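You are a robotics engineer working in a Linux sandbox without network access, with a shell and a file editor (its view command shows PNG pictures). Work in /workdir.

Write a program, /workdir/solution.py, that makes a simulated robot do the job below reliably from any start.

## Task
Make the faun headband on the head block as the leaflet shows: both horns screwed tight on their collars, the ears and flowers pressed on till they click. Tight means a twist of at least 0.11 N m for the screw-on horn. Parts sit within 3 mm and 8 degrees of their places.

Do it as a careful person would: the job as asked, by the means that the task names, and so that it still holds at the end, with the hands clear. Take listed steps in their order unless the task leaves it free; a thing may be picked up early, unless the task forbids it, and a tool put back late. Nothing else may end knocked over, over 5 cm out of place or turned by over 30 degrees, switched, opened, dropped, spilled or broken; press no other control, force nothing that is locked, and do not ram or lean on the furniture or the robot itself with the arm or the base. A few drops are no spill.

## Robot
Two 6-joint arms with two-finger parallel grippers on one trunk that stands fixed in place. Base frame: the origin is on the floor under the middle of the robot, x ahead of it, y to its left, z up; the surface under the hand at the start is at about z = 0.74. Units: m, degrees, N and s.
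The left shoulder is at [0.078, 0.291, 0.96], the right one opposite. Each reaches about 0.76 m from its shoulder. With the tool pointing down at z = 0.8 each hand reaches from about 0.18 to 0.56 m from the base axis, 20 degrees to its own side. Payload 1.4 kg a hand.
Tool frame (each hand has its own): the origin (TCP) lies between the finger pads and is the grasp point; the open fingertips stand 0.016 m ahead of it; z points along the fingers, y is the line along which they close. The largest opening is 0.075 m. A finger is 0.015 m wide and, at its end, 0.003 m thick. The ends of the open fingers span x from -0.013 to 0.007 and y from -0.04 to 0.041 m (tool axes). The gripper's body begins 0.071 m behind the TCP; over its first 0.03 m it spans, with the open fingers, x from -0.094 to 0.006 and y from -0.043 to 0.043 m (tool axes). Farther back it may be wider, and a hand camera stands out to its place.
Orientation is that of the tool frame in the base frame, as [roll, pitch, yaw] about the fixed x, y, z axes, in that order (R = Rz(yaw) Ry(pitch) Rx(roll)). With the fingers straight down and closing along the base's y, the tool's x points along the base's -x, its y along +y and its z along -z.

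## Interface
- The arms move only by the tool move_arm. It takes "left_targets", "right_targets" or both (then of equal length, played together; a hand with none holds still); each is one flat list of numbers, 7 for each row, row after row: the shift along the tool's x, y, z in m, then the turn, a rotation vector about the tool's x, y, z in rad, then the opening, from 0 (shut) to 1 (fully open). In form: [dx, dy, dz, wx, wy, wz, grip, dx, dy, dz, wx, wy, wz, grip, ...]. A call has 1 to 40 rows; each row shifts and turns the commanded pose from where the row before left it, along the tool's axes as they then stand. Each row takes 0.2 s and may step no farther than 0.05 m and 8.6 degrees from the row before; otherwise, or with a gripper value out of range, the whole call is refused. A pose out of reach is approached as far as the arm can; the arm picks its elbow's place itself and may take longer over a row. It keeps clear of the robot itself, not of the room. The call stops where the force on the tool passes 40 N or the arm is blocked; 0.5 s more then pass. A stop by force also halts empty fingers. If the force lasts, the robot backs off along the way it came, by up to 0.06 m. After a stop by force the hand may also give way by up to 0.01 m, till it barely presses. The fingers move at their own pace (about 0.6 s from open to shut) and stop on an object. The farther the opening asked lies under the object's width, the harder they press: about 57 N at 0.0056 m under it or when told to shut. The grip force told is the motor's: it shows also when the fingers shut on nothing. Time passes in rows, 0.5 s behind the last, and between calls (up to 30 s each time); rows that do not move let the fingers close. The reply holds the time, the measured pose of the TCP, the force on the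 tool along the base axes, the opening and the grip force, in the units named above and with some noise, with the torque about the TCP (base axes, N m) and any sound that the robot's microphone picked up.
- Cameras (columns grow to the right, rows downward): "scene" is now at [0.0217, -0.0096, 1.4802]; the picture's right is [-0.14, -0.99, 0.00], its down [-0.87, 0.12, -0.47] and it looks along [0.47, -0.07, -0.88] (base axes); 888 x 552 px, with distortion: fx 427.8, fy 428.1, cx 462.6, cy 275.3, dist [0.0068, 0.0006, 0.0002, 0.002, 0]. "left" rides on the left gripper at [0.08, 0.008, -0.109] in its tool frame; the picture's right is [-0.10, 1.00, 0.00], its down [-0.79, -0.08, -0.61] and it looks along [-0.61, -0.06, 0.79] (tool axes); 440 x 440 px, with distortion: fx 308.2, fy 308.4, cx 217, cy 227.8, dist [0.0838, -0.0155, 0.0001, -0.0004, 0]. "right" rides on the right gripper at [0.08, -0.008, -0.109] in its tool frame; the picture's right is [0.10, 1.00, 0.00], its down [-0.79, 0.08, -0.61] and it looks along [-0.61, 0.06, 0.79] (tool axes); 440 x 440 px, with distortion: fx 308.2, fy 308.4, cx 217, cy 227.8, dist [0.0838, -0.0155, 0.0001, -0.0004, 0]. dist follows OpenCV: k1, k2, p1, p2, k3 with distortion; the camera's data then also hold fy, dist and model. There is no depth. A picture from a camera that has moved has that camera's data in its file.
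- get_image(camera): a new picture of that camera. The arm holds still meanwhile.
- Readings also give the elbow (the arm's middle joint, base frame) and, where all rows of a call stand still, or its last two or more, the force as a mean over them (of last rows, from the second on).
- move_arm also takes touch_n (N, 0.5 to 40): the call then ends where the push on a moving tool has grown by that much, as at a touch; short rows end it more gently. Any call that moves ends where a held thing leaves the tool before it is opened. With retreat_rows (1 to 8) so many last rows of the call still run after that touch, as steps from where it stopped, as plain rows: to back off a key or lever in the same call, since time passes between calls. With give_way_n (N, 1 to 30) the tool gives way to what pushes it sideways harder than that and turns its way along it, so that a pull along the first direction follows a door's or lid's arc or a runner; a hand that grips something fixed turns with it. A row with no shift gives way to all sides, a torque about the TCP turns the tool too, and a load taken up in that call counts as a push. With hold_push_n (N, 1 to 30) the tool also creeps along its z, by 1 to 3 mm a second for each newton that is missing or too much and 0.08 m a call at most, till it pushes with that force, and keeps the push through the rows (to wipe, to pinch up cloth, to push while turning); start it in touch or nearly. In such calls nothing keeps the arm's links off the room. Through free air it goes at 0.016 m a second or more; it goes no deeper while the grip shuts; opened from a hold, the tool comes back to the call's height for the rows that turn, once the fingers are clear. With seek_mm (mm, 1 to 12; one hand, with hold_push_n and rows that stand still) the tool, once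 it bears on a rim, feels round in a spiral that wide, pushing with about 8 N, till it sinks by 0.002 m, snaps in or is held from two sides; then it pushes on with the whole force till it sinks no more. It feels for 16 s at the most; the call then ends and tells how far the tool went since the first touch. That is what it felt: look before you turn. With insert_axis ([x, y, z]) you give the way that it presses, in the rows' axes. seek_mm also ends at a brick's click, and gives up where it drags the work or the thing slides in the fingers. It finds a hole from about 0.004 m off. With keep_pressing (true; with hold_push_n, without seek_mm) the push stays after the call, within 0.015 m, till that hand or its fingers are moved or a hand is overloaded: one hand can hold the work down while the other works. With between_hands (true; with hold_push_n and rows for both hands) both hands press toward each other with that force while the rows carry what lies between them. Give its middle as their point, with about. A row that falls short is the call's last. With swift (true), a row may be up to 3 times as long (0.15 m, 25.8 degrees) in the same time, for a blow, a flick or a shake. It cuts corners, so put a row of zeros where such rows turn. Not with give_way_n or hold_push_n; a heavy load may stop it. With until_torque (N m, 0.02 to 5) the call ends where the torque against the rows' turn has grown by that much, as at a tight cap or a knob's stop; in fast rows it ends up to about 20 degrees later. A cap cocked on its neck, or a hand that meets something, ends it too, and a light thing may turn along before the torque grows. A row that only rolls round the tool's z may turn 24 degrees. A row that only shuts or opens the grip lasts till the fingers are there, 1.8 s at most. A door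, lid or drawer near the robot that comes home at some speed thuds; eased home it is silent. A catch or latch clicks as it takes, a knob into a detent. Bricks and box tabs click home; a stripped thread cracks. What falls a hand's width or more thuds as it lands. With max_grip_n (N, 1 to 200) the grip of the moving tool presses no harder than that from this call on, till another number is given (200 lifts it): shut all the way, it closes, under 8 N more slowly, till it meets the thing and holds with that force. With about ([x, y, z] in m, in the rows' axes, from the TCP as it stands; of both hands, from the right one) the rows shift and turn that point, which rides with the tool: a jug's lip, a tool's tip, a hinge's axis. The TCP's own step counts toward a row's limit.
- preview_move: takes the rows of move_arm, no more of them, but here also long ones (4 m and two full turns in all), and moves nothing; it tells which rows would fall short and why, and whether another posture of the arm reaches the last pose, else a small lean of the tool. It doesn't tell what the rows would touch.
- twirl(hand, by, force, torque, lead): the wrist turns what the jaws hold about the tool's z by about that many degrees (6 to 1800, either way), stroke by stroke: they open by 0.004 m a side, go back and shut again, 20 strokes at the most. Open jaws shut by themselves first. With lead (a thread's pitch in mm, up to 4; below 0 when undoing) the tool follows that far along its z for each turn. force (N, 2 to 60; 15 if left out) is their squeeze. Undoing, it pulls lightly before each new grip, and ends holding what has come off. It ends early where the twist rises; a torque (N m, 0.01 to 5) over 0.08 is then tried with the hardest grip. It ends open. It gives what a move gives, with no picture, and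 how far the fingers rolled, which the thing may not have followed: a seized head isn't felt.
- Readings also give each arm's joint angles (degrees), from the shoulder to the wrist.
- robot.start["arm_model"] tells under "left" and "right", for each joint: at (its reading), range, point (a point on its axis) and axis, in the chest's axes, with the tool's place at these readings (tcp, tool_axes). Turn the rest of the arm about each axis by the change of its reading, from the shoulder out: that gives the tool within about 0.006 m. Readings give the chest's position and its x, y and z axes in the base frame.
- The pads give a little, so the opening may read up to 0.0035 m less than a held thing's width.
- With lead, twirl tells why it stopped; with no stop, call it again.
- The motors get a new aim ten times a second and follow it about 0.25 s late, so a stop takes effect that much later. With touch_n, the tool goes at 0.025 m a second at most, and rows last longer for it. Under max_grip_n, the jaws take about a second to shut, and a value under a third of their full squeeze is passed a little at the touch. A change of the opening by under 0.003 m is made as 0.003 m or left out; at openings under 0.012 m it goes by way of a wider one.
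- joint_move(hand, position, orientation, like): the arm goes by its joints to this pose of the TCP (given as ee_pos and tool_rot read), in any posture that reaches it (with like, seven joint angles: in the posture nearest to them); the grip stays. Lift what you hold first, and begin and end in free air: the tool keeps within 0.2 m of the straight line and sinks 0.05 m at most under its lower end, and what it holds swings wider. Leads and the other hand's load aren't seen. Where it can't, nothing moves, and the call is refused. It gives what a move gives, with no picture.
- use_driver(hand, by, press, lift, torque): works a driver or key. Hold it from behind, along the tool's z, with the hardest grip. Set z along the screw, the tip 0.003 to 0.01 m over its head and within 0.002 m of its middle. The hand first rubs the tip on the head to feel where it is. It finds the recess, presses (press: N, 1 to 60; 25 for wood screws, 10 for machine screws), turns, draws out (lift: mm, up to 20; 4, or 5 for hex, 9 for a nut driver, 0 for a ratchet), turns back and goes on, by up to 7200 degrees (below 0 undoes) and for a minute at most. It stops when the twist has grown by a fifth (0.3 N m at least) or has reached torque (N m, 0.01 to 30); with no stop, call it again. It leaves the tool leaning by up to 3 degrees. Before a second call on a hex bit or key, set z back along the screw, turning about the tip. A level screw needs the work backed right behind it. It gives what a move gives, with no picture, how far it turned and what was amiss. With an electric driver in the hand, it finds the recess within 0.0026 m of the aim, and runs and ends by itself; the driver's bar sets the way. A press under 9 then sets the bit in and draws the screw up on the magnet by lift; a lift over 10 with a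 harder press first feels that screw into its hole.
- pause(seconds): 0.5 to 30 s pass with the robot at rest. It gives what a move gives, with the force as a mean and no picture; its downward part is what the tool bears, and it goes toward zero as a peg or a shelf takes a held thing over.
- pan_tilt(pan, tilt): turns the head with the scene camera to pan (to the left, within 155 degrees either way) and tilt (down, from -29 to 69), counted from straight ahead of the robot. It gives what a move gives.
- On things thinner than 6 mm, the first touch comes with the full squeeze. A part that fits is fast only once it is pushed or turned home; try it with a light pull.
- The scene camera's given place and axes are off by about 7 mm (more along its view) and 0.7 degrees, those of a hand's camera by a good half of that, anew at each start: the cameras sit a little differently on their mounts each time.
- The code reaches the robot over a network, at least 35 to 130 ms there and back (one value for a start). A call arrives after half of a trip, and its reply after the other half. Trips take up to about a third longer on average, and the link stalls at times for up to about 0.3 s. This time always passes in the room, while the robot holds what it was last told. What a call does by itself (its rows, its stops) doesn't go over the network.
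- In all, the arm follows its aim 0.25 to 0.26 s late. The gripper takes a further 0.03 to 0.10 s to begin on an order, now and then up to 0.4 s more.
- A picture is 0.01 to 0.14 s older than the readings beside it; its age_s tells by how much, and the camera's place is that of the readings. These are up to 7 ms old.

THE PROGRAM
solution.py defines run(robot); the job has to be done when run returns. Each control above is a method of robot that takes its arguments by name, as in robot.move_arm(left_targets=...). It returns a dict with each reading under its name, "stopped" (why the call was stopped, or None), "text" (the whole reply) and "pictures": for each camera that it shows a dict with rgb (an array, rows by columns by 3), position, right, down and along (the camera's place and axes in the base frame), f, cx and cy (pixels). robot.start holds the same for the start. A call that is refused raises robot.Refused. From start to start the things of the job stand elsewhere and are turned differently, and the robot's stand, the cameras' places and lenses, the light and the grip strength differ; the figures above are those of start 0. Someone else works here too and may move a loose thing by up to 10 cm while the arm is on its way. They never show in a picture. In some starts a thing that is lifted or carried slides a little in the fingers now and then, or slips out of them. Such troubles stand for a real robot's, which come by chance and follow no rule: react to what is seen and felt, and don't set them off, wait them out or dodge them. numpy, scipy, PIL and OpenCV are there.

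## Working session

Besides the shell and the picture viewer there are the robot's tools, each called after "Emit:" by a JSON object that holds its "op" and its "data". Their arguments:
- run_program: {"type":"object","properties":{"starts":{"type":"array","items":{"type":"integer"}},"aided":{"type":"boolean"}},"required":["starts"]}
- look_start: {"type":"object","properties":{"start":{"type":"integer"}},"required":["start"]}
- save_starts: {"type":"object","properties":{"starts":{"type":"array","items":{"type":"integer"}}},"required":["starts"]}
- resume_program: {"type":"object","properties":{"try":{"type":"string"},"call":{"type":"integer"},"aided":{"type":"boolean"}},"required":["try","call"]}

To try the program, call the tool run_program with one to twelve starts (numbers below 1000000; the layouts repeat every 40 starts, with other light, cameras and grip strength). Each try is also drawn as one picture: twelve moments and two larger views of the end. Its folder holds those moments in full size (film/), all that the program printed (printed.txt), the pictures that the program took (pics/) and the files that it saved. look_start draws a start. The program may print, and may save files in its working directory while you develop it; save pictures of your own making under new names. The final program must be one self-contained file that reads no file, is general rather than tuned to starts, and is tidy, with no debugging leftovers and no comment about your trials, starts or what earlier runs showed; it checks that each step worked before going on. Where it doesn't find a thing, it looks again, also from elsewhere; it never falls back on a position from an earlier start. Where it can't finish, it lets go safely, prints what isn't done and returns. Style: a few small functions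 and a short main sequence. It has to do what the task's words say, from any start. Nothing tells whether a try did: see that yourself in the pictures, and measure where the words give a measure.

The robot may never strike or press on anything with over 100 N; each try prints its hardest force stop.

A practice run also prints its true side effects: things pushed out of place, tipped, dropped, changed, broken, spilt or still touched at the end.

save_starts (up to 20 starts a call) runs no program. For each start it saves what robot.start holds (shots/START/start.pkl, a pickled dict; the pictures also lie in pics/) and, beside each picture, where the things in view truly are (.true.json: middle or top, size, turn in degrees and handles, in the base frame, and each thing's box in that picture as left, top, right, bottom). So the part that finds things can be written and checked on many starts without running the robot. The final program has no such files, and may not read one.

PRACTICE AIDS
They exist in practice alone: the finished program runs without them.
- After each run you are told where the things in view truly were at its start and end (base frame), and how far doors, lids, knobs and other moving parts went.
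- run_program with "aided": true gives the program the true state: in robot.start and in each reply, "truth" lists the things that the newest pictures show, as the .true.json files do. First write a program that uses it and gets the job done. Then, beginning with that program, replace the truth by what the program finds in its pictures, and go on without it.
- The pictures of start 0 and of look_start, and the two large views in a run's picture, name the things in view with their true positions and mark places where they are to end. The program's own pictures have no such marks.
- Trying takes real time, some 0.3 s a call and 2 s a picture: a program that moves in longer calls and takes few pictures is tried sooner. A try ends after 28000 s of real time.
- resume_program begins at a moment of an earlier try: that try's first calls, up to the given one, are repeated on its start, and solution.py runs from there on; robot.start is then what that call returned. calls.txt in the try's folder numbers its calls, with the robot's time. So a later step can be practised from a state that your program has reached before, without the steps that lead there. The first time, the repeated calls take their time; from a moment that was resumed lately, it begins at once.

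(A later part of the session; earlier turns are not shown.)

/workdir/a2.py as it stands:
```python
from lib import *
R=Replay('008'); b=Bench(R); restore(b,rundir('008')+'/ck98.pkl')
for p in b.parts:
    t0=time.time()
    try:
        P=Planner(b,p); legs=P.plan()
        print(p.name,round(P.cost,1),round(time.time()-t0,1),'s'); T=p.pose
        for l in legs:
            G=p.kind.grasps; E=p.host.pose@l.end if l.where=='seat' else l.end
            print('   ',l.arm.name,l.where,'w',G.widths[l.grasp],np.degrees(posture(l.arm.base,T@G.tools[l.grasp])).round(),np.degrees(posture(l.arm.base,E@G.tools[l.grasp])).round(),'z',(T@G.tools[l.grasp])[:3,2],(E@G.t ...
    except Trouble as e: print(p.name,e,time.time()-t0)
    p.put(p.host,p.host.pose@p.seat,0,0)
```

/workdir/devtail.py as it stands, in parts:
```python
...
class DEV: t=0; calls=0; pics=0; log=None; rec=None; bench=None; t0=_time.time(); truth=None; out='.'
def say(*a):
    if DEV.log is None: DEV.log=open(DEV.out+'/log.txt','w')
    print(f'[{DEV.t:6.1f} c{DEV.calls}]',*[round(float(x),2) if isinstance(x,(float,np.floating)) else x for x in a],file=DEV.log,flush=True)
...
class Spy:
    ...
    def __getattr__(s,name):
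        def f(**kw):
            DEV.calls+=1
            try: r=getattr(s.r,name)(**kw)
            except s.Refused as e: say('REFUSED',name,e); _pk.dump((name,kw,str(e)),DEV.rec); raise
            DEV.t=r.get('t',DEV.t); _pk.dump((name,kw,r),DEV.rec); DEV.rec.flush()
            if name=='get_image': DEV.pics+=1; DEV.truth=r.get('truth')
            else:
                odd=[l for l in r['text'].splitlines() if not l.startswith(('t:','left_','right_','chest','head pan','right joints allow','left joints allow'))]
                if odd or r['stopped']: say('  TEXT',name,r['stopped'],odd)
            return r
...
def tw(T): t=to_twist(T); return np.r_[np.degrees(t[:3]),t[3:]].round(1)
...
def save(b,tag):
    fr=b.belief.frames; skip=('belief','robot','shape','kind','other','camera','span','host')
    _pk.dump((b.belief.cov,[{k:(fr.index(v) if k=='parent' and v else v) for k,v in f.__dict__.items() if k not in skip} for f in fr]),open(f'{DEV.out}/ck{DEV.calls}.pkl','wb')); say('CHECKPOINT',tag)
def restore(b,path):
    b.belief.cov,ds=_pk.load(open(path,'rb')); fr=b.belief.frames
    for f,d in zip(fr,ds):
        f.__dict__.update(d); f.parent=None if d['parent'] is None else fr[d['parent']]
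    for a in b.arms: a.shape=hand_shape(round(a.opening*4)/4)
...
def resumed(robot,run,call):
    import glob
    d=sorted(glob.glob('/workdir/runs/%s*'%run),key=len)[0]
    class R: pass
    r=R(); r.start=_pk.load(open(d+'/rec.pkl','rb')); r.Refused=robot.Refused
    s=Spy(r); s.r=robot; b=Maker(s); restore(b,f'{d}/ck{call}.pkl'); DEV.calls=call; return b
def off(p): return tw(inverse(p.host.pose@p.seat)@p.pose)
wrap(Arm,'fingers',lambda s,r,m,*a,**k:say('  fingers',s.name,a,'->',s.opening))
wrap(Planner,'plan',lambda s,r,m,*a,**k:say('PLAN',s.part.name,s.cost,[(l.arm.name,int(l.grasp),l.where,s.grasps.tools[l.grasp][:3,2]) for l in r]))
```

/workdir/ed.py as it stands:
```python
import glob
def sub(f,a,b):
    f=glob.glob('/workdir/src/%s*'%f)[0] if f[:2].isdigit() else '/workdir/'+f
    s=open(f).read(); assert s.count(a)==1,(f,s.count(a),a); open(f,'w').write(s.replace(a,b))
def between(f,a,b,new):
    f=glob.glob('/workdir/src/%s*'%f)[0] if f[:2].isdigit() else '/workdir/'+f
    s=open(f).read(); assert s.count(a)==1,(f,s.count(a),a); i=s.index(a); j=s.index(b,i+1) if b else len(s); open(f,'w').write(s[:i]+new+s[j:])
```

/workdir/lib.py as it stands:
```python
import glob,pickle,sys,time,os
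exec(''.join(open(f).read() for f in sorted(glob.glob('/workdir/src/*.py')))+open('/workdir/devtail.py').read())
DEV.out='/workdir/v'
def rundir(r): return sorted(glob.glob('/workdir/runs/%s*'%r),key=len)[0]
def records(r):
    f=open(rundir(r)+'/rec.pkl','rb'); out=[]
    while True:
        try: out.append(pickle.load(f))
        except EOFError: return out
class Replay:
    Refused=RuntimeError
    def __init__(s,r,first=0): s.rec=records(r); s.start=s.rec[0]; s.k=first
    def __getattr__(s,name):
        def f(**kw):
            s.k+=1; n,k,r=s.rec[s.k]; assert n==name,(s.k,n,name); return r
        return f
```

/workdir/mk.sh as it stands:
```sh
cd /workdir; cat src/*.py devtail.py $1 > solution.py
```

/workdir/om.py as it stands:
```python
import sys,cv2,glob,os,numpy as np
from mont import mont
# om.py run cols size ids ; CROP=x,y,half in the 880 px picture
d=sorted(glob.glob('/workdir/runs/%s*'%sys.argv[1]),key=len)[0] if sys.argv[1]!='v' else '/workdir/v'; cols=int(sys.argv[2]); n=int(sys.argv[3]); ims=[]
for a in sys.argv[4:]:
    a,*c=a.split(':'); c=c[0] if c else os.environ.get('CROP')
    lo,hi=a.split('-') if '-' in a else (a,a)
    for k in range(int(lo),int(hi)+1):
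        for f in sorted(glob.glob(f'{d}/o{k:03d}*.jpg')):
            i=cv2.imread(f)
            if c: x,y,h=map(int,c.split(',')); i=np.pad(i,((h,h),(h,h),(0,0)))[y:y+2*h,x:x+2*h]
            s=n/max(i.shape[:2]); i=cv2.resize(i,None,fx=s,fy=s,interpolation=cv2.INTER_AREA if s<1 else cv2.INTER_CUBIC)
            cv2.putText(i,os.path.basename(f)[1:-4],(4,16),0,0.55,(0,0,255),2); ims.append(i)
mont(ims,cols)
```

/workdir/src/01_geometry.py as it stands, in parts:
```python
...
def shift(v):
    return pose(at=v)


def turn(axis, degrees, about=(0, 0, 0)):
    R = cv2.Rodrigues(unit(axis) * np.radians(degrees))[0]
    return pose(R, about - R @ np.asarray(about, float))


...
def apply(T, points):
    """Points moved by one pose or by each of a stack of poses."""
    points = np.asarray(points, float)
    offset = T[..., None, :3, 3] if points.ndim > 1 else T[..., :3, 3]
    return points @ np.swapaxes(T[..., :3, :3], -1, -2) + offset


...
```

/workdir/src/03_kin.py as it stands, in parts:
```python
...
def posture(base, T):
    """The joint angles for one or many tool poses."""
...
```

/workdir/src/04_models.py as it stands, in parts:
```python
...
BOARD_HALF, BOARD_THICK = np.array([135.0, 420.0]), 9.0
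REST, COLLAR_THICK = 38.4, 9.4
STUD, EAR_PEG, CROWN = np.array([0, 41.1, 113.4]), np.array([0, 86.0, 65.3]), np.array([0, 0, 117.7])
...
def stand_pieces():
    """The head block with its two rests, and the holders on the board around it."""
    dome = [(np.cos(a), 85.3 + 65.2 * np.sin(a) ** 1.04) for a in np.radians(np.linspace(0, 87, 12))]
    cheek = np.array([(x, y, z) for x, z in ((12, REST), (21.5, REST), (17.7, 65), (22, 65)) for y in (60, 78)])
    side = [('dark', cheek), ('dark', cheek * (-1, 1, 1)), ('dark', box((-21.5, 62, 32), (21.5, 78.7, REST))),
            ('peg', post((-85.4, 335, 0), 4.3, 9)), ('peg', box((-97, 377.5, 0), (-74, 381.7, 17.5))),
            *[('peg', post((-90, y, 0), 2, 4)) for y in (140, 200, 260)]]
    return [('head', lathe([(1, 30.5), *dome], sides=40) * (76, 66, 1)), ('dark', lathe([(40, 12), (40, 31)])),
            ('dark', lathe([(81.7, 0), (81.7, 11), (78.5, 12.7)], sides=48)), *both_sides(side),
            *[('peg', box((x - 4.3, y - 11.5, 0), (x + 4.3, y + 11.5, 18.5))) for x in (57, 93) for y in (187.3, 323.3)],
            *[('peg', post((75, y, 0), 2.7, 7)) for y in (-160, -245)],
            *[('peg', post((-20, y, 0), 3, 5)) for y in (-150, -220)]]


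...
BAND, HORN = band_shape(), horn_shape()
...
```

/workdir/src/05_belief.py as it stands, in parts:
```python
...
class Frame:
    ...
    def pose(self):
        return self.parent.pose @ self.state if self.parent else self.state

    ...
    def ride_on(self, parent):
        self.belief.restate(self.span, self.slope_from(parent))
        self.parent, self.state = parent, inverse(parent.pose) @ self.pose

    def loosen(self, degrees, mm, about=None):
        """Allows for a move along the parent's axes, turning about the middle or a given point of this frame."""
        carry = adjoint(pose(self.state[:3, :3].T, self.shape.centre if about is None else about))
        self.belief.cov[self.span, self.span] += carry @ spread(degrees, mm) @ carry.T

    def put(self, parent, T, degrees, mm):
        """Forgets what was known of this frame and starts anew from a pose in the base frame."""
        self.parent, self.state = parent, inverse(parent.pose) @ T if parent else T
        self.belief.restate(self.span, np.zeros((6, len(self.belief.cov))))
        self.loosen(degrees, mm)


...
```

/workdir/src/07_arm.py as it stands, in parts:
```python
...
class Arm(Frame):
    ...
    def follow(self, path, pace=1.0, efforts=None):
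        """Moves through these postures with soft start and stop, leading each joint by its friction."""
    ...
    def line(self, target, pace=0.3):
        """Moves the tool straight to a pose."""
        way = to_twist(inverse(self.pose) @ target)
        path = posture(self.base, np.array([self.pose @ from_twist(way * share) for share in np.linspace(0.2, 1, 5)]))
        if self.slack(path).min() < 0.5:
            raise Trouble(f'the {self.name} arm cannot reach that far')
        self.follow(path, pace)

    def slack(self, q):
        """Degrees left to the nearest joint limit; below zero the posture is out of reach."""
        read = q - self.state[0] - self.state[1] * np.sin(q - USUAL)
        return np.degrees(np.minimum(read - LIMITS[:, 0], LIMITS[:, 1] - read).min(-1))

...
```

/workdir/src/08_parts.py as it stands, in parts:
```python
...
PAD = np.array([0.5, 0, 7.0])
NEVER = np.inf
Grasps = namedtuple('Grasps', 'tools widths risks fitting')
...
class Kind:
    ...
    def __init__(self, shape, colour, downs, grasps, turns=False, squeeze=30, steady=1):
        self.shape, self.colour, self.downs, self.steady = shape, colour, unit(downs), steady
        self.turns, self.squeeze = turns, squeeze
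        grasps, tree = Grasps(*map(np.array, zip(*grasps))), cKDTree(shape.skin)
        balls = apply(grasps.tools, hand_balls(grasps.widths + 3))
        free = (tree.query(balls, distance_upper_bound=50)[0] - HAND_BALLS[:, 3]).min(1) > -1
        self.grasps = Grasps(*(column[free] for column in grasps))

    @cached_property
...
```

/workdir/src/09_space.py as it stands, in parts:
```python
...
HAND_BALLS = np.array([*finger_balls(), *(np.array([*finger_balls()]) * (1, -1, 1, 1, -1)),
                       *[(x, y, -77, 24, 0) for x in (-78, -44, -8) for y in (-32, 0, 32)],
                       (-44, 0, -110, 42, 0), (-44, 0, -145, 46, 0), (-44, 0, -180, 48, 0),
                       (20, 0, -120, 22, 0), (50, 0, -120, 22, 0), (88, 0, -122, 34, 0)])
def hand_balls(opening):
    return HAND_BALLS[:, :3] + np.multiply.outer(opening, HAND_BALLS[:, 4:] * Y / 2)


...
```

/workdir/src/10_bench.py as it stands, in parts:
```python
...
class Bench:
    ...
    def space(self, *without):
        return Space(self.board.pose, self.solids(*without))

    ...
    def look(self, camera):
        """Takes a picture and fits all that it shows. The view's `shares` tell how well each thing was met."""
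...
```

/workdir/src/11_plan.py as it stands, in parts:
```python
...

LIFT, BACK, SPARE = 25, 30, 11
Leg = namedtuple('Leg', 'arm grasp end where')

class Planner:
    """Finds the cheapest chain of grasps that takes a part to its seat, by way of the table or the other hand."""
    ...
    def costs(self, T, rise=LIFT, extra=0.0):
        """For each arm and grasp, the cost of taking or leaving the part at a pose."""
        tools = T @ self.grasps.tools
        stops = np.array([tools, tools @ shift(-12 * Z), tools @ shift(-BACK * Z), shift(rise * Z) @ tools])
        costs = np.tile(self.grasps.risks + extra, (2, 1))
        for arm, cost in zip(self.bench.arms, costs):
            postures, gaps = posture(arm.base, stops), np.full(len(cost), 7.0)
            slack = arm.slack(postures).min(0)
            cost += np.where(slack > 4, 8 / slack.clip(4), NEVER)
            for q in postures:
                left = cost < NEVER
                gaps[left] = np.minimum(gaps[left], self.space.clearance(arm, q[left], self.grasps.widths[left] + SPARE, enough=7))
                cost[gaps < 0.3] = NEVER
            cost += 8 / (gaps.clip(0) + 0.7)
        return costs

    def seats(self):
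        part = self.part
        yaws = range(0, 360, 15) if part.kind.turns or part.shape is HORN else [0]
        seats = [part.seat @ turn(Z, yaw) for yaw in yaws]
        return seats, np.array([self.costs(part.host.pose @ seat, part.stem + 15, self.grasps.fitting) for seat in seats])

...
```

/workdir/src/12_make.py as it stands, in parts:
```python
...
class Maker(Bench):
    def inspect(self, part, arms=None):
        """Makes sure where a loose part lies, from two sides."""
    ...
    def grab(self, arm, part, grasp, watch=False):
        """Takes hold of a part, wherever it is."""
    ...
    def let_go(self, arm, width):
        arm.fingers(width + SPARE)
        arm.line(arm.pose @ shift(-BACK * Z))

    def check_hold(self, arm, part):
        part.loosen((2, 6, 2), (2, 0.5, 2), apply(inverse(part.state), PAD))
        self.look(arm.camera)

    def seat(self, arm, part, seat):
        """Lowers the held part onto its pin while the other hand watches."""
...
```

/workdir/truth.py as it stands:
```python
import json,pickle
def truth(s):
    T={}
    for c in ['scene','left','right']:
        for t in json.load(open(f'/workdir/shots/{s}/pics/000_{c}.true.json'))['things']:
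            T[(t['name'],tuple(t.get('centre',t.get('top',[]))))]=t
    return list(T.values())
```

```bash
cd /workdir && cut -c1-170 runs/011_start0/log.txt
```

```text
[ 106.8 c48]  pic1 left fix [ 0.1 -0.2  0.2 -0.5 -0.5 -1.2] board:0.97 headband:0.90 Lhorn:0.68 Lpink rose:0.92 sunflower:0.76
[ 110.9 c50]  pic2 left fix [-0.1 -0.   0.1  0.   0.4  0.9] board:0.83 headband:0.93 Lhorn:0.65 Lpink rose:0.78 sunflower:0.86
[ 110.9 c50] PLAN headband 2.32 [('left', 38, 'seat', array([ 0.61, -0.35, -0.71]))]
[ 113.1 c51]   fingers left (np.int64(41),) -> 41.0
[ 117.9 c53]  pic3 left fix [-0.1 -0.1 -0.  -0.6  0.3 -0.5] board:0.95 headband:0.89 Lhorn:0.48
[ 119.5 c54]   fingers left (np.int64(17),) -> 17.3
[ 121.5 c56]  pic4 left fix [ 0.1 -0.   0.1 -0.3 -0.7  0.1] board:0.82 headband:0.90 Lhorn:0.56
[ 124.7 c58]   settle left True 2 [ 0.63 -0.38 -0.56] [-1.   0.3 -0.5]
[ 125.7 c59]   fingers left (0, 57) -> 4.6
[ 127.7 c61]  pic5 left fix [ 0.  -0.   0.  -0.1 -0.1 -0.1] board:0.92 headband:0.90 Lhorn:0.38
[ 127.7 c61] inhand [-0.2 -0.4 -0.7  0.6 -0.8 -0. ]
[ 127.7 c61] CHECKPOINT held
[ 134.2 c63]  pic6 left fix [ 0.1  0.2  0.1  1.1 -0.5  0.3] board:0.82 headband:0.89
[ 139.8 c65]  pic7 right fix [ 0.2 -0.1 -0.   0.9 -0.5  0.6] board:0.94 headband:0.95
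[ 147.4 c70]   settle left True 5 [ 0.2  -0.39  1.17] [-0.4 -0.6 -0.3]
[ 147.4 c71]  pic8 left fix [ 0.  -0.   0.  -0.1  0.   0.1] board:0.83 headband:0.89
[ 147.4 c72]  pic9 right fix [ 0.  -0.   0.   0.1  0.1 -0.1] board:0.96 headband:0.96
[ 155.4 c77]   settle left True 5 [0.52 0.27 1.12] [-0.5 -0.8 -0.6]
[ 155.4 c78]  pic10 left fix [-0.1 -0.  -0.  -0.1  0.7  0.2] board:0.85 headband:0.89
[ 155.4 c79]  pic11 right fix [ 0.  -0.   0.   0.   0.  -0.1] board:0.99 headband:0.96
[ 157.8 c80]   settle left True 1 [0.05 0.09 1.09] [-0.5 -0.7 -0.6]
[ 161.5 c82]  pic12 left fix [-0.   0.   0.1  0.3 -0.1  0.2] board:1.00 headband:0.84
[ 161.5 c83]  pic13 right fix [ 0.  -0.   0.   0.   0.  -0.1] board:0.93 headband:0.96
[ 161.5 c83] OFF [ 0.1 -0.  -0.   0.5 -0.3  1.1]
[ 163.8 c84]   fingers left (np.int64(17),) -> 16.6
[ 165.9 c86]  pic14 left fix [-0.1  0.   0.   0.1  0.5  0.1] board:0.84 headband:0.87
[ 165.9 c87]  pic15 right fix [ 0. -0. -0.  0.  0.  0.] board:0.98 headband:0.93
[ 165.9 c87] OFF [ 0.2 -0.3 -0.1  0.6  0.1  0.9] [ 0.2 -0.3 -0.1  0.6  0.1  0.9]
[ 165.9 c87] CHECKPOINT headband
[ 171.1 c89]  pic16 right fix [-0.2 -0.1  0.2 -1.   1.7 -1.2] board:0.89 Lcollar:0.96 red rose:0.93
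[ 175.6 c91]  pic17 right fix [-0.1 -0.4  0.3 -4.1  0.9 -1. ] board:0.90 Lcollar:0.98 red rose:0.81
[ 175.6 c91] PLAN left collar 4.45 [('right', 670, 'seat', array([ 0.35, -0.35, -0.87]))]
[ 178.9 c92]   fingers right (np.int64(75),) -> 75.0
[ 181.2 c94]  pic18 right fix [-0.1 -0.1 -0.1 -1.7  0.9 -0.3] board:0.80 Lcollar:0.97 red rose:0.83
[ 182.7 c95]   fingers right (np.int64(51),) -> 50.7
[ 184.7 c97]  pic19 right fix [ 0.1  0.1 -0.1 -0.1  0.3 -0.1] board:0.74 Lcollar:0.94 red rose:0.90
[ 190.6 c101]   settle right True 4 [-0.26  0.23 -0.35] [-0.4  0.4 -0.5]
[ 192.1 c102]   fingers right (0, 30) -> 37.0
[ 194.1 c104]  pic20 right fix [-0.   0.   0.  -0.4  0.3 -0.1] board:0.85 Lcollar:0.93 red rose:0.70
[ 194.1 c104] inhand [-0.6  0.5 -0.8 -0.6  1.  -0.3]
[ 194.1 c104] CHECKPOINT held
[ 206.3 c107]  pic21 right fix [0.  0.1 0.2 0.7 0.  0.8] board:0.95 headband:0.85 Lcollar:0.94 Lhorn:0.71
[ 211.7 c109]  pic22 left fix [ 0.1 -0.   0.   0.  -0.2 -0.3] board:0.96 headband:0.86 Lcollar:0.85
[ 215.0 c111]   settle right True 2 [ 0.01  0.19 -0.31] [ 1.1  0.5 -0.2]
[ 215.0 c112]  pic23 right fix [ 0.   0.   0.1  0.5 -0.5  0.3] board:0.96 headband:0.87 Lcollar:0.96 Lhorn:0.72
[ 215.0 c113]  pic24 left fix [ 0.  -0.   0.   0.1  0.  -0. ] board:0.95 headband:0.88 Lcollar:0.78
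[ 226.1 c120]   settle right True 7 [-0.23  0.52  1.11] [ 1.1  0.5 -0.6]
[ 226.1 c121]  pic25 right fix [ 0.  -0.  -0.1 -0.2  0.2  0.1] board:0.96 headband:0.83 Lcollar:0.95 Lhorn:0.73
[ 226.1 c122]  pic26 left fix [ 0. -0.  0.  0.  0. -0.] board:0.96 headband:0.86 Lcollar:0.91
[ 228.5 c123]   settle right True 1 [ 0.41 -0.23  0.53] [1.  0.2 0.1]
[ 231.5 c125]  pic27 right fix [-0.1  0.1  0.1  1.1  0.1  0.9] board:0.93 headband:0.79 Lcollar:0.94 Lhorn:0.78
[ 231.5 c126]  pic28 left fix [ 0.  -0.   0.   0.  -0.1 -0. ] board:0.96 headband:0.76 Lcollar:0.94
[ 231.5 c126] OFF [  0.4  -0.5 104.8   0.1   1.6   0.8]
[ 233.7 c127]   fingers right (np.int64(51),) -> 50.9
[ 235.7 c129]  pic29 left fix [ 0. -0.  0.  0. -0. -0.] board:0.96 headband:0.81 Lcollar:0.97
[ 235.7 c130]  pic30 right fix [-0.1  0.   0.1  0.2  0.3  0.1] board:0.94 headband:0.89 Lcollar:1.00 Lhorn:0.81 Rdaisy:0.85
[ 235.7 c130] OFF [ -0.2  -0.4 105.1   0.1   1.1   0.7] [ 0.2 -0.2 -0.   0.6  0.1  0.9]
[ 235.7 c130] CHECKPOINT left collar
[ 240.7 c132]  pic31 right fix [ 0.3 -0.2  0.2 -0.6 -2.1 -0.8] board:0.97 Rcollar:0.90 Rear:1.00
[ 247.0 c134]  pic32 right fix [ 0.4  0.1 -0.3  2.9 -2.3  1.1] board:0.92 Rcollar:0.94 Rhorn:0.71 Rear:0.96
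[ 247.0 c134] PLAN right collar 4.49 [('right', 263, 'seat', array([ 0.13,  0.22, -0.97]))]
[ 250.6 c135]   fingers right (np.int64(75),) -> 74.9
[ 256.8 c137]  pic33 right fix [ 0.4 -0.2  0.2 -0.2 -2.8 -1.2] board:0.94 Rcollar:0.95 Rear:0.96
[ 258.5 c138]   fingers right (np.int64(51),) -> 51.0
[ 260.5 c140]  pic34 right fix [ 0.2  0.   0.1  0.4 -1.3 -0.3] board:0.94 Rcollar:0.91 Rear:0.94
[ 267.7 c145]   settle right False 5 [-1.64 -2.25 -1.78] [-1.7  1.7 -0.1]
[ 269.1 c146]   fingers right (0, 30) -> 37.0
[ 271.1 c148]  pic35 right fix [ 0.1  0.1  0.1  0.6 -0.5  0.1] board:0.94 Rcollar:0.94 Rear:0.97
[ 271.1 c148] inhand [-1.5  1.6 -0.2 -1.2 -1.6 -1.7]
[ 271.1 c148] CHECKPOINT held
[ 275.4 c150]  pic36 right fix [-0.2 -0.2 -0.2 -1.   1.   0.1] board:0.95 headband:0.85 Lcollar:1.00 Rcollar:0.93
[ 278.1 c152]  pic37 left fix [-0.   0.1 -0.   0.6 -0.1  0.5] board:0.88 headband:0.84 Lcollar:0.93 Rcollar:0.96
[ 285.5 c157]   settle right True 5 [0.5  0.05 0.6 ] [ 0.3 -0.7  0.7]
[ 285.5 c158]  pic38 right fix [-0.   0.   0.   0.1  0.1  0.1] board:0.98 headband:0.87 Lcollar:0.96 Rcollar:0.94
[ 285.5 c159]  pic39 left fix [-0.  -0.   0.  -0.  -0.   0.1] board:0.86 headband:0.85 Lcollar:0.93 Rcollar:0.84
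[ 287.9 c160]   settle right True 1 [ 0.53  0.09 -0.03] [ 0.4 -0.8  0.3]
[ 287.9 c161]  pic40 right fix [ 0.1 -0.1  0.  -0.3 -0.4 -0.3] board:0.96 headband:0.89 Lcollar:0.96 Rcollar:0.90
[ 287.9 c162]  pic41 left fix [-0. -0. -0. -0. -0.  0.] board:0.89 headband:0.86 Lcollar:0.91 Rcollar:0.90
[ 287.9 c162]   settle right True 0 [ 0.06  0.25 -0.48] [ 0.4 -0.7  0.4]
[ 292.1 c164]  pic42 right fix [-0.1  0.1 -0.   0.4  0.2  0.8] board:0.96 headband:0.88 Lcollar:1.00 Rcollar:0.94 Rdaisy:0.86
[ 292.1 c165]  pic43 left fix [-0.   0.  -0.   0.   0.1 -0. ] board:0.88 headband:0.75 Lcollar:0.79 Rcollar:0.78
[ 292.1 c165] OFF [-0.1  0.3  0.3  0.3 -0.3  1.2]
[ 294.1 c166]   fingers right (np.int64(51),) -> 51.0
[ 296.1 c168]  pic44 left fix [-0.   0.  -0.   0.   0.1 -0. ] board:0.88 headband:0.79 Lcollar:0.81 Rcollar:0.92
[ 296.1 c169]  pic45 right fix [ 0.1 -0.   0.  -0.1 -0.4 -0.1] board:0.98 headband:0.91 Lcollar:0.97 Rcollar:0.93
[ 296.1 c169] OFF [-0.3 -0.1  0.4  0.2 -0.4  1. ] [ 0.1 -0.2  0.   0.5  0.1  1.1]
[ 296.1 c169] CHECKPOINT right collar
```

```bash
cd /workdir && python - <<'E'
from ed import *
sub('04','REST, COLLAR_THICK = 38.4, 9.4','REST, COLLAR_THICK = 39.4, 9.7')
sub('04','((12, REST), (21.5, REST), (17.7, 65), (22, 65))','((12, 38.4), (21.5, 38.4), (17.7, 65), (22, 65))')
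sub('04','(21.5, 78.7, REST)','(21.5, 78.7, 38.4)')
sub('devtail.py',"DEV.t=r.get('t',DEV.t);","DEV.t=r.get('t',DEV.t); DEV.last=r if name!='get_image' else getattr(DEV,'last',None);")
sub('devtail.py',"say('  fingers',s.name,a,'->',s.opening)","a[0]==0 and say('  fingers',s.name,a,'->',s.opening,DEV.last[s.name+'_finger_force'])")
sub('devtail.py',"f.__dict__.update(d);","f.__dict__.update({k:v for k,v in d.items() if k not in('seat','stem','misses')});")
E
cat > t3.py <<'E'
def ft(a): return np.array(DEV.last[a.name+'_ft_force']),np.array(DEV.last[a.name+'_wrist_torque'])
def stroke(b,arm,p,deg,sink=0.3):
    A=b.band.pose@p.seat
    tools=np.array([shift(-sink*s*Z)@turn(A[:3,2],-deg*s,A[:3,3])@DEV.tool for s in np.linspace(0,1,6)[1:]]); DEV.tool=tools[-1]
    arm.follow(posture(arm.base,tools),0.5)
def run(robot):
    b=resumed(robot,'011',169)
    try:
        p=b.parts[4]; G=p.kind.grasps
        b.inspect(p)
        P=Planner(b,p); seats,E=P.seats(); c=P.costs(p.pose)
        run_=np.zeros(E.shape); ok=E<NEVER
        for k in range(1,12): ok=ok&(np.roll(E,k,0)<NEVER); run_+=ok
        s,a,g=np.unravel_index((E+c-run_).argmin(),E.shape); arm=b.arms[a]; n=int(run_[s,a,g]); say('first',s,a,g,n,(seats[s]@G.tools[g])[:3,2])
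        b.grab(arm,p,g); arm.line(shift(LIFT*Z)@arm.pose); b.check_hold(arm,p)
        say('inhand',tw(p.kind.grasps.tools[g]@p.state)); save(b,'held')
        b.seat(arm,p,seats[s]); say('OFF',off(p),off(b.band),*ft(arm)); save(b,'seated')
        for rnd in range(4):
            DEV.tool=arm.pose
            for k in range(n//2):
                stroke(b,arm,p,30); p.loosen(2,0.5); b.band.loosen(0.7,0.4,np.zeros(3)); b.look(arm.other.camera); say('TURN',off(p),off(b.band),*ft(arm))
            p.ride_on(p.host); p.fitted=True; p.loosen(2,1.5)
            b.let_go(arm,32); b.look(arm.camera); b.look(arm.other.camera); say('FREE',off(p),off(b.band)); save(b,'free')
            P=Planner(b,p); P.space=b.space(p,arm)
            E=np.array([P.costs(p.pose@turn(Z,-15*k),0)[a] for k in range(14)]); r=np.cumprod(E<NEVER,0).sum(0)-1
            g=(E[0]-r).argmin(); n=int(r[g]); say('next',g,n,(p.pose@G.tools[g])[:3,2])
            p.kind.squeeze=8; b.grab(arm,p,g)
    except Exception: say(_tb.format_exc()); print(_tb.format_exc()[-300:])
E
sh mk.sh t3.py
```

```text
(no output)
```

Emit:
{"op": "resume_program", "data": {"try": "011_start0", "call": 169, "aided": true}}

```text
start 0: the program ran to its end; ended at 359 s after 40 calls; force stops 0; side effects: fb horn1 is still touched; picture: runs/012_start0/film.png
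truly, at the start (base frame, m): vine headband middle [0.535, 0.23, 0.815], turned -90.0 degrees; moss collar middle [0.467, -0.432, 0.754], turned -49.0 degrees; moss collar middle [0.584, -0.186, 0.754], turned -167.0 degrees; screw-on horn middle [0.615, 0.139, 0.762], turned 90.0 degrees; left faun ear middle [0.346, 0.256, 0.753], turned 151.0 degrees; screw-on horn middle [0.447, -0.282, 0.761], turned 36.0 degrees; right faun ear middle [0.531, -0.239, 0.754], turned 13.0 degrees; red rose middle [0.461, -0.344, 0.761], turned -28.0 degrees; white daisy middle [0.413, 0.412, 0.752], turned -103.0 degrees; white daisy middle [0.331, 0.13, 0.752], turned -147.0 degrees; pink rose middle [0.453, 0.158, 0.761], turned 65.0 degrees; pink rose middle [0.377, -0.192, 0.761], turned -17.0 degrees; yellow sunflower middle [0.459, 0.292, 0.761], turned -85.0 degrees; head block middle [0.48, -0.025, 0.824], turned -90.0 degrees; dial thermometer middle [0.588, -0.555, 0.801], turned -90.0 degrees; headband board middle [0.48, -0.025, 0.754], turned -90.0 degrees
truly, at the end (base frame, m): vine headband middle [0.461, -0.026, 0.855], turned -90.0 degrees; moss collar middle [0.48, 0.015, 0.907], turned 64.0 degrees; moss collar middle [0.48, -0.067, 0.907], turned -164.0 degrees; screw-on horn middle [0.615, 0.139, 0.762], turned 90.0 degrees; screw-on horn middle [0.486, -0.069, 0.96], turned -118.0 degrees; right faun ear middle [0.531, -0.239, 0.754], turned 13.0 degrees; red rose middle [0.461, -0.344, 0.761], turned -28.0 degrees; white daisy middle [0.331, 0.13, 0.752], turned -147.0 degrees; pink rose middle [0.377, -0.192, 0.761], turned -17.0 degrees; head block middle [0.48, -0.025, 0.824], turned -90.0 degrees; headband board middle [0.48, -0.025, 0.754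], turned -90.0 degrees; headband leaflet middle [0.75, -0.025, 0.873], turned -90.0 degrees
eated')
    ~~~~~~^^^^^^^^^^^^^^^^
  File "solution.py", line 1311, in seat
    arm.line(above(-0.5), 0.08)
    ~~~~~~~~^^^^^^^^^^^^^^^^^^^
  File "solution.py", line 755, in line
    raise Trouble(f'the {self.name} arm cannot reach that far')
<run_path>.Trouble: the right arm cannot reach that far
```

```bash
cd /workdir && cut -c1-170 runs/012_start0/log.txt | grep -v " pic"
```

```text
[ 306.7 c173] first 22 1 309 3 [0. 1. 0.]
[ 320.4 c182]   settle right True 3 [ 0.82 -0.55 -0.15] [ 0.2  0.8 -0.1]
[ 321.8 c183]   fingers right (0, 30) -> 31.8 26.6
[ 323.8 c185] inhand [-1.6 -0.5 -3.1  0.9 -1.8  1.4]
[ 323.8 c185] CHECKPOINT held
[ 347.7 c198]   settle right True 9 [0.4  0.38 0.6 ] [ 0.4 -0.6  0.4]
[ 358.4 c207]   settle right True 7 [ 0.06 -0.23 -0.51] [ 1.1  0.4 -0.4]
[ 358.4 c209]   settle right True 0 [-0.55  0.39 -0.87] [ 1.1  0.5 -0.2]
[ 358.4 c209] Traceback (most recent call last):
  File "solution.py", line 1420, in run
    b.seat(arm,p,seats[s]); say('OFF',off(p),off(b.band),*ft(arm)); save(b,'seated')
    ~~~~~~^^^^^^^^^^^^^^^^
  File "solution.py", line 1311, in seat
    arm.line(above(-0.5), 0.08)
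    ~~~~~~~~^^^^^^^^^^^^^^^^^^^
  File "solution.py", line 755, in line
    raise Trouble(f'the {self.name} arm cannot reach that far')
<run_path>.Trouble: the right arm cannot reach that far
```

```bash
cd /workdir && cat > a5.py <<'E'
from lib import *
from truth import truth
print(sorted([tuple(int(round(1e3*x)) for x in t['centre'][:2]) for s in range(40) for t in truth(s) if t['name']=='headband board']))
b=Maker(Replay('008'))
for hx,hy in [(330,-25),(430,25),(480,-25),(530,-25),(530,125),(330,125)]:
    b.board.state=shift((hx,hy,749))
    for p in b.parts: p.found=False
    for p in b.parts[:5]:
        p.put(p.host,p.host.pose@p.seat,0,0); p.found=True
        if p.shape is HORN:
            P=Planner(b,p); E=np.array([P.costs(p.pose@turn(Z,15*k),0) for k in range(24)])
            run_=np.zeros(E.shape,int); ok=E<NEVER
            for k in range(1,20): ok=ok&(np.roll(E,k,0)<NEVER); run_+=ok
            el=np.degrees(np.arccos(-p.kind.grasps.tools[:,2,2]))*np.sign(-p.kind.grasps.tools[:,2,0]+1e-9)
            print(hx,hy,p.name,'by yaw',run_.max((1,2))[::3],'by tilt',{int(e):run_[:,:,el.round()==e].max((0,2)).tolist() for e in np.unique(el.round()) if run_[:,:,el.round()==e].max()>1})
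E
python a5.py
```

```text
[(330, -75), (380, -75), (380, -25), (380, -25), (380, -25), (380, 25), (380, 75), (380, 75), (430, -75), (430, -25), (430, -25), (430, 25), (430, 25), (430, 75), (430, 125), (430, 125), (480, -25), (480, -25), (480, -25), (480, -25), (480, 25), (480, 25), (480, 25), (480, 25), (480, 75), (480, 75), (480, 75), (480, 125), (480, 125), (530, -25)]
330 -25 left horn by yaw [12 13 10 11 12 13 10 11] by tilt {-30: [2, 2], -15: [2, 1], 0: [6, 2], 15: [13, 11], 30: [11, 11], 45: [10, 10], 60: [10, 9], 75: [8, 4]}
330 -25 right horn by yaw [14 10 12 14 14  9 12 14] by tilt {-45: [0, 2], -30: [0, 2], -15: [0, 3], 0: [0, 7], 15: [9, 14], 30: [9, 12], 45: [5, 11], 60: [4, 9], 75: [3, 3]}
430 25 left horn by yaw [10 10 10  8  9 10  8  9] by tilt {15: [10, 0], 30: [10, 7], 45: [10, 8], 60: [9, 8], 75: [8, 4], 90: [1, 3]}
430 25 right horn by yaw [9 9 9 9 9 9 9 9] by tilt {15: [5, 7], 30: [9, 9], 45: [6, 9], 60: [5, 9], 75: [4, 9], 90: [3, 2]}
480 -25 left horn by yaw [9 9 9 9 9 9 9 9] by tilt {30: [8, 7], 45: [9, 9], 60: [9, 9], 75: [9, 5], 90: [7, 3]}
480 -25 right horn by yaw [9 9 9 9 9 8 9 8] by tilt {15: [0, 6], 30: [4, 8], 45: [5, 9], 60: [4, 9], 75: [3, 8], 90: [3, 7]}
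530 -25 left horn by yaw [8 8 8 8 8 8 8 8] by tilt {30: [4, 3], 45: [8, 7], 60: [8, 8], 75: [8, 5], 90: [8, 3]}
530 -25 right horn by yaw [9 9 9 9 9 8 9 8] by tilt {30: [0, 7], 45: [4, 8], 60: [4, 9], 75: [3, 8], 90: [3, 7]}
530 125 left horn by yaw [9 9 9 9 8 9 8 9] by tilt {15: [4, 0], 30: [8, 0], 45: [9, 0], 60: [9, 4], 75: [8, 3], 90: [7, 3]}
530 125 right horn by yaw [7 7 7 7 7 7 7 7] by tilt {30: [7, 0], 45: [7, 5], 60: [6, 7], 75: [5, 7], 90: [4, 7]}
330 125 left horn by yaw [11 14 15  9 12 15 15 15] by tilt {-60: [2, 0], -45: [2, 0], -30: [3, 0], -15: [4, 0], 0: [15, 0], 15: [14, 0], 30: [12, 6], 45: [11, 8], 60: [9, 8], 75: [1, 2]}
330 125 right horn by yaw [12 14 14 10 12 14 14  9] by tilt {-45: [2, 1], -30: [2, 1], -15: [3, 0], 0: [12, 0], 15: [14, 7], 30: [12, 9], 45: [7, 9], 60: [5, 9], 75: [2, 9], 90: [0, 2]}
```

```bash
cd /workdir && python - <<'E'
from ed import *
sub('11','cost += np.where(slack > 4, 8 / slack.clip(4), NEVER)','cost += np.where(slack > 2, 150 / slack.clip(2) ** 2, NEVER)')
sub('08','''        balls = apply(grasps.tools, hand_balls(grasps.widths + 3))
        free = (tree.query(balls, distance_upper_bound=50)[0] - HAND_BALLS[:, 3]).min(1) > -1
        self.grasps = Grasps(*(column[free] for column in grasps))
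''','''        for back, spare, least in ((0, 3, -1), (15, SPARE, 1.5), (BACK, SPARE, 1.5)):
            balls = apply(grasps.tools, hand_balls(grasps.widths + spare) - back * Z)
            free = (tree.query(balls, distance_upper_bound=50)[0] - HAND_BALLS[:, 3]).min(1) > least
            grasps = Grasps(*(column[free] for column in grasps))
        self.grasps = grasps
''')
sub('11','LIFT, BACK, SPARE = 25, 30, 11\n','')
sub('08','NEVER = np.inf','LIFT, BACK, SPARE = 25, 30, 11\nNEVER = np.inf')
sub('t3.py','(E+c-run_)','(E+c-1.5*run_)')
E
sh mk.sh t3.py; time python a2.py | grep -v "^  "
```

```text
headband 2.1 0.2 s
left collar 4.7 2.5 s
right collar 3.9 2.5 s
left horn 3.5 0.6 s
right horn 3.1 1.9 s
left ear 20.9 3.0 s
right ear 20.8 2.7 s
left pink rose 5.7 1.3 s
right pink rose 2.4 1.3 s
left daisy 2.2 2.2 s
right daisy 2.2 1.9 s
sunflower 3.9 0.7 s
red rose 2.2 1.1 s
real	0m24.506s
user	0m24.478s
sys	0m0.161s
```

Emit:
{"op": "resume_program", "data": {"try": "011_start0", "call": 169, "aided": true}}

```text
start 0: the program ran to its end; ended at 355 s after 37 calls; force stops 0; side effects: fb horn1 is still touched; picture: runs/013_start0/film.png
truly, at the start (base frame, m): vine headband middle [0.535, 0.23, 0.815], turned -90.0 degrees; moss collar middle [0.467, -0.432, 0.754], turned -49.0 degrees; moss collar middle [0.584, -0.186, 0.754], turned -167.0 degrees; screw-on horn middle [0.615, 0.139, 0.762], turned 90.0 degrees; left faun ear middle [0.346, 0.256, 0.753], turned 151.0 degrees; screw-on horn middle [0.447, -0.282, 0.761], turned 36.0 degrees; right faun ear middle [0.531, -0.239, 0.754], turned 13.0 degrees; red rose middle [0.461, -0.344, 0.761], turned -28.0 degrees; white daisy middle [0.413, 0.412, 0.752], turned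 -103.0 degrees; white daisy middle [0.331, 0.13, 0.752], turned -147.0 degrees; pink rose middle [0.453, 0.158, 0.761], turned 65.0 degrees; pink rose middle [0.377, -0.192, 0.761], turned -17.0 degrees; yellow sunflower middle [0.459, 0.292, 0.761], turned -85.0 degrees; head block middle [0.48, -0.025, 0.824], turned -90.0 degrees; dial thermometer middle [0.588, -0.555, 0.801], turned -90.0 degrees; headband board middle [0.48, -0.025, 0.754], turned -90.0 degrees
truly, at the end (base frame, m): vine headband middle [0.471, -0.037, 0.867], turned -90.0 degrees; moss collar middle [0.498, -0.003, 0.921], turned 57.0 degrees; moss collar middle [0.498, -0.084, 0.91], turned -173.0 degrees; screw-on horn middle [0.615, 0.139, 0.762], turned 90.0 degrees; left faun ear middle [0.346, 0.256, 0.753], turned 151.0 degrees; screw-on horn middle [0.502, -0.094, 0.957], turned 159.0 degrees; right faun ear middle [0.531, -0.239, 0.754], turned 13.0 degrees; white daisy middle [0.331, 0.13, 0.752], turned -147.0 degrees; head block middle [0.483, -0.031, 0.83], turned -90.0 degrees; headband board middle [0.48, -0.025, 0.754], turned -90.0 degrees; headband leaflet middle [0.75, -0.025, 0.873], turned -90.0 degrees
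r=getattr(s.r,name)(**kw)
           ~~~~~~~~~~~~~~~~~^^^^^^
           ~~~~~~~~~~~~^^
Refused: it found no way there; nothing moved
```

```bash
cd /workdir && cut -c1-170 runs/013_start0/log.txt | grep -v " pic"
```

```text
[ 307.5 c173] first 21 1 309 6 [0.26 0.97 0.  ]
[ 319.8 c181]   settle right True 2 [-0.75 -0.32  0.43] [-0.   1.2  0.3]
[ 321.1 c182]   fingers right (0, 30) -> 31.7 27.0
[ 323.1 c184] inhand [-1.5 -1.  -3.3  0.6 -1.1  0.2]
[ 323.1 c184] CHECKPOINT held
[ 337.0 c190]   settle right True 2 [ 0.18  0.17 -1.12] [0.6 0.5 0.2]
[ 342.1 c195]   settle right True 3 [ 0.16  0.29 -0.06] [ 0.7  0.3 -0.2]
[ 342.1 c197]   settle right True 0 [ 0.28 -0.06  0.35] [ 0.7  0.3 -0.4]
[ 345.2 c200] OFF [ -0.5  -0.9 -44.6   0.1   0.4   7.3] [ 0.1 -0.2 -0.   0.3  0.1  0.1] [-0.2 -0.1  0.5] [-0.02  0.04 -0.05]
[ 345.2 c200] CHECKPOINT seated
[ 349.3 c202] TURN [ -0.5  -0.9 -74.2  -1.6   0.3   6.5] [ 0.5  0.7  0.1  0.4 -0.2  0.4] [ 1.6 -1.  -0.7] [0.14 0.2  0.46]
[ 353.0 c204] TURN [   0.     4.2 -105.4    9.6  -10.9    8.5] [ 0.5  0.7  0.2  0.4 -0.1  0.4] [ 11.2 -12.   -3.3] [ 1.46 -0.02  2.76]
[ 355.0 c205]   TEXT move_arm None ['right hand out of reach, approached as far as the arm can: row 4 (row 4: the arm would meet the other arm; short by 0.004 m and 3.0 d
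[ 355.0 c206] REFUSED joint_move it found no way there; nothing moved
[ 355.0 c206] Traceback (most recent call last):
  File "solution.py", line 1426, in run
    stroke(b,arm,p,30); p.loosen(2,0.5); b.band.loosen(0.7,0.4,np.zeros(3)); b.look(arm.other.camera); say('TURN',off(p),off(b.band),*ft(arm))
    ~~~~~~^^^^^^^^^^^^
  File "solution.py", line 1410, in stroke
    arm.follow(posture(arm.base,tools),0.5)
    ~~~~~~~~~~^^^^^^^^^^^^^^^^^^^^^^^^^^^^^
  File "solution.py", line 744, in follow
    self.send([*aims, aims[-1], self.command(path[-1])])
    ~~~~~~~~~^^^^^^^^^^^^^^^^^^^^^^^^^^^^^^^^^^^^^^^^^^^
  File "solution.py", line 731, in send
    return self.take_aim()
           ~~~~~~~~~~~~~^^
  File "solution.py", line 713, in take_aim
    self.call(self.robot.joint_move, hand=self.name, position=(self.aim[:3, 3] / 1000).tolist(),
    ~~~~~~~~~^^^^^^^^^^^^^^^^^^^^^^^^^^^^^^^^^^^^^^^^^^^^^^^^^^^^^^^^^^^^^^^^^^^^^^^^^^^^^^^^^^^
              orientation=Rotation.from_matrix(self.aim[:3, :3]).as_euler('xyz', degrees=True).tolist())
              ^^^^^^^^^^^^^^^^^^^^^^^^^^^^^^^^^^^^^^^^^^^^^^^^^^^^^^^^^^^^^^^^^^^^^^^^^^^^^^^^^^^^^^^^^^
  File "solution.py", line 704, in call
    reply = control(**arguments)
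  File "solution.py", line 1332, in f
    try: r=getattr(s.r,name)(**kw)
           ~~~~~~~~~~~~~~~~~^^^^^^
           ~~~~~~~~~~~~^^
Refused: it found no way there; nothing moved
```

```bash
cd /workdir && grep " pic" runs/013_start0/log.txt | tail -8 | cut -c1-150; python om.py 013 3 420 10-15; ls runs/013_start0/film
```

```text
[ 337.0 c191]  pic8 right fix [-0.2  0.   0.  -0.1 -0.   0.5] board:1.00 headband:0.61 Rcollar:0.92 Rhorn:0.85
[ 337.0 c192]  pic9 left fix [ 0. -0. -0.  0.  0.  0.] board:0.79 headband:0.74 Lcollar:0.96 Rcollar:0.94 Rhorn:0.81 Rear:0.89
[ 342.1 c196]  pic10 right fix [-0.1  0.   0.1  0.4  0.2  0.3] board:1.00 headband:0.63 Rcollar:0.93 Rhorn:0.89
[ 342.1 c197]  pic11 left fix [ 0. -0. -0.  0. -0. -0.] board:0.79 headband:0.75 Lcollar:0.95 Rcollar:0.92 Rhorn:0.82 Rear:0.90
[ 345.2 c199]  pic12 right fix [-0.1 -0.1 -0.1 -0.9 -0.2  0.1] board:1.00 headband:0.61 Rcollar:0.85 Rhorn:0.90
[ 345.2 c200]  pic13 left fix [ 0.  -0.  -0.   0.  -0.1 -0. ] board:0.79 headband:0.52 Lcollar:0.84 Rcollar:0.72 Rhorn:0.80 Rear:0.91
[ 349.3 c202]  pic14 left fix [ 0.   0.  -0.   0.1 -0.1 -0. ] board:0.91 headband:0.83 Lcollar:0.81 Rcollar:0.92 Rhorn:0.86
[ 353.0 c204]  pic15 left fix [-0.3  0.2 -0.1  1.4  1.8  1.2] board:0.64 headband:0.15 Lcollar:0.10 Rcollar:0.32 Rhorn:0.80
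00_296s.png
01_296s.png
02_313s.png
03_313s.png
04_313s.png
05_331s.png
06_331s.png
07_349s.png
08_349s.png
09_349s.png
10_355s.png
11_355s.png
```

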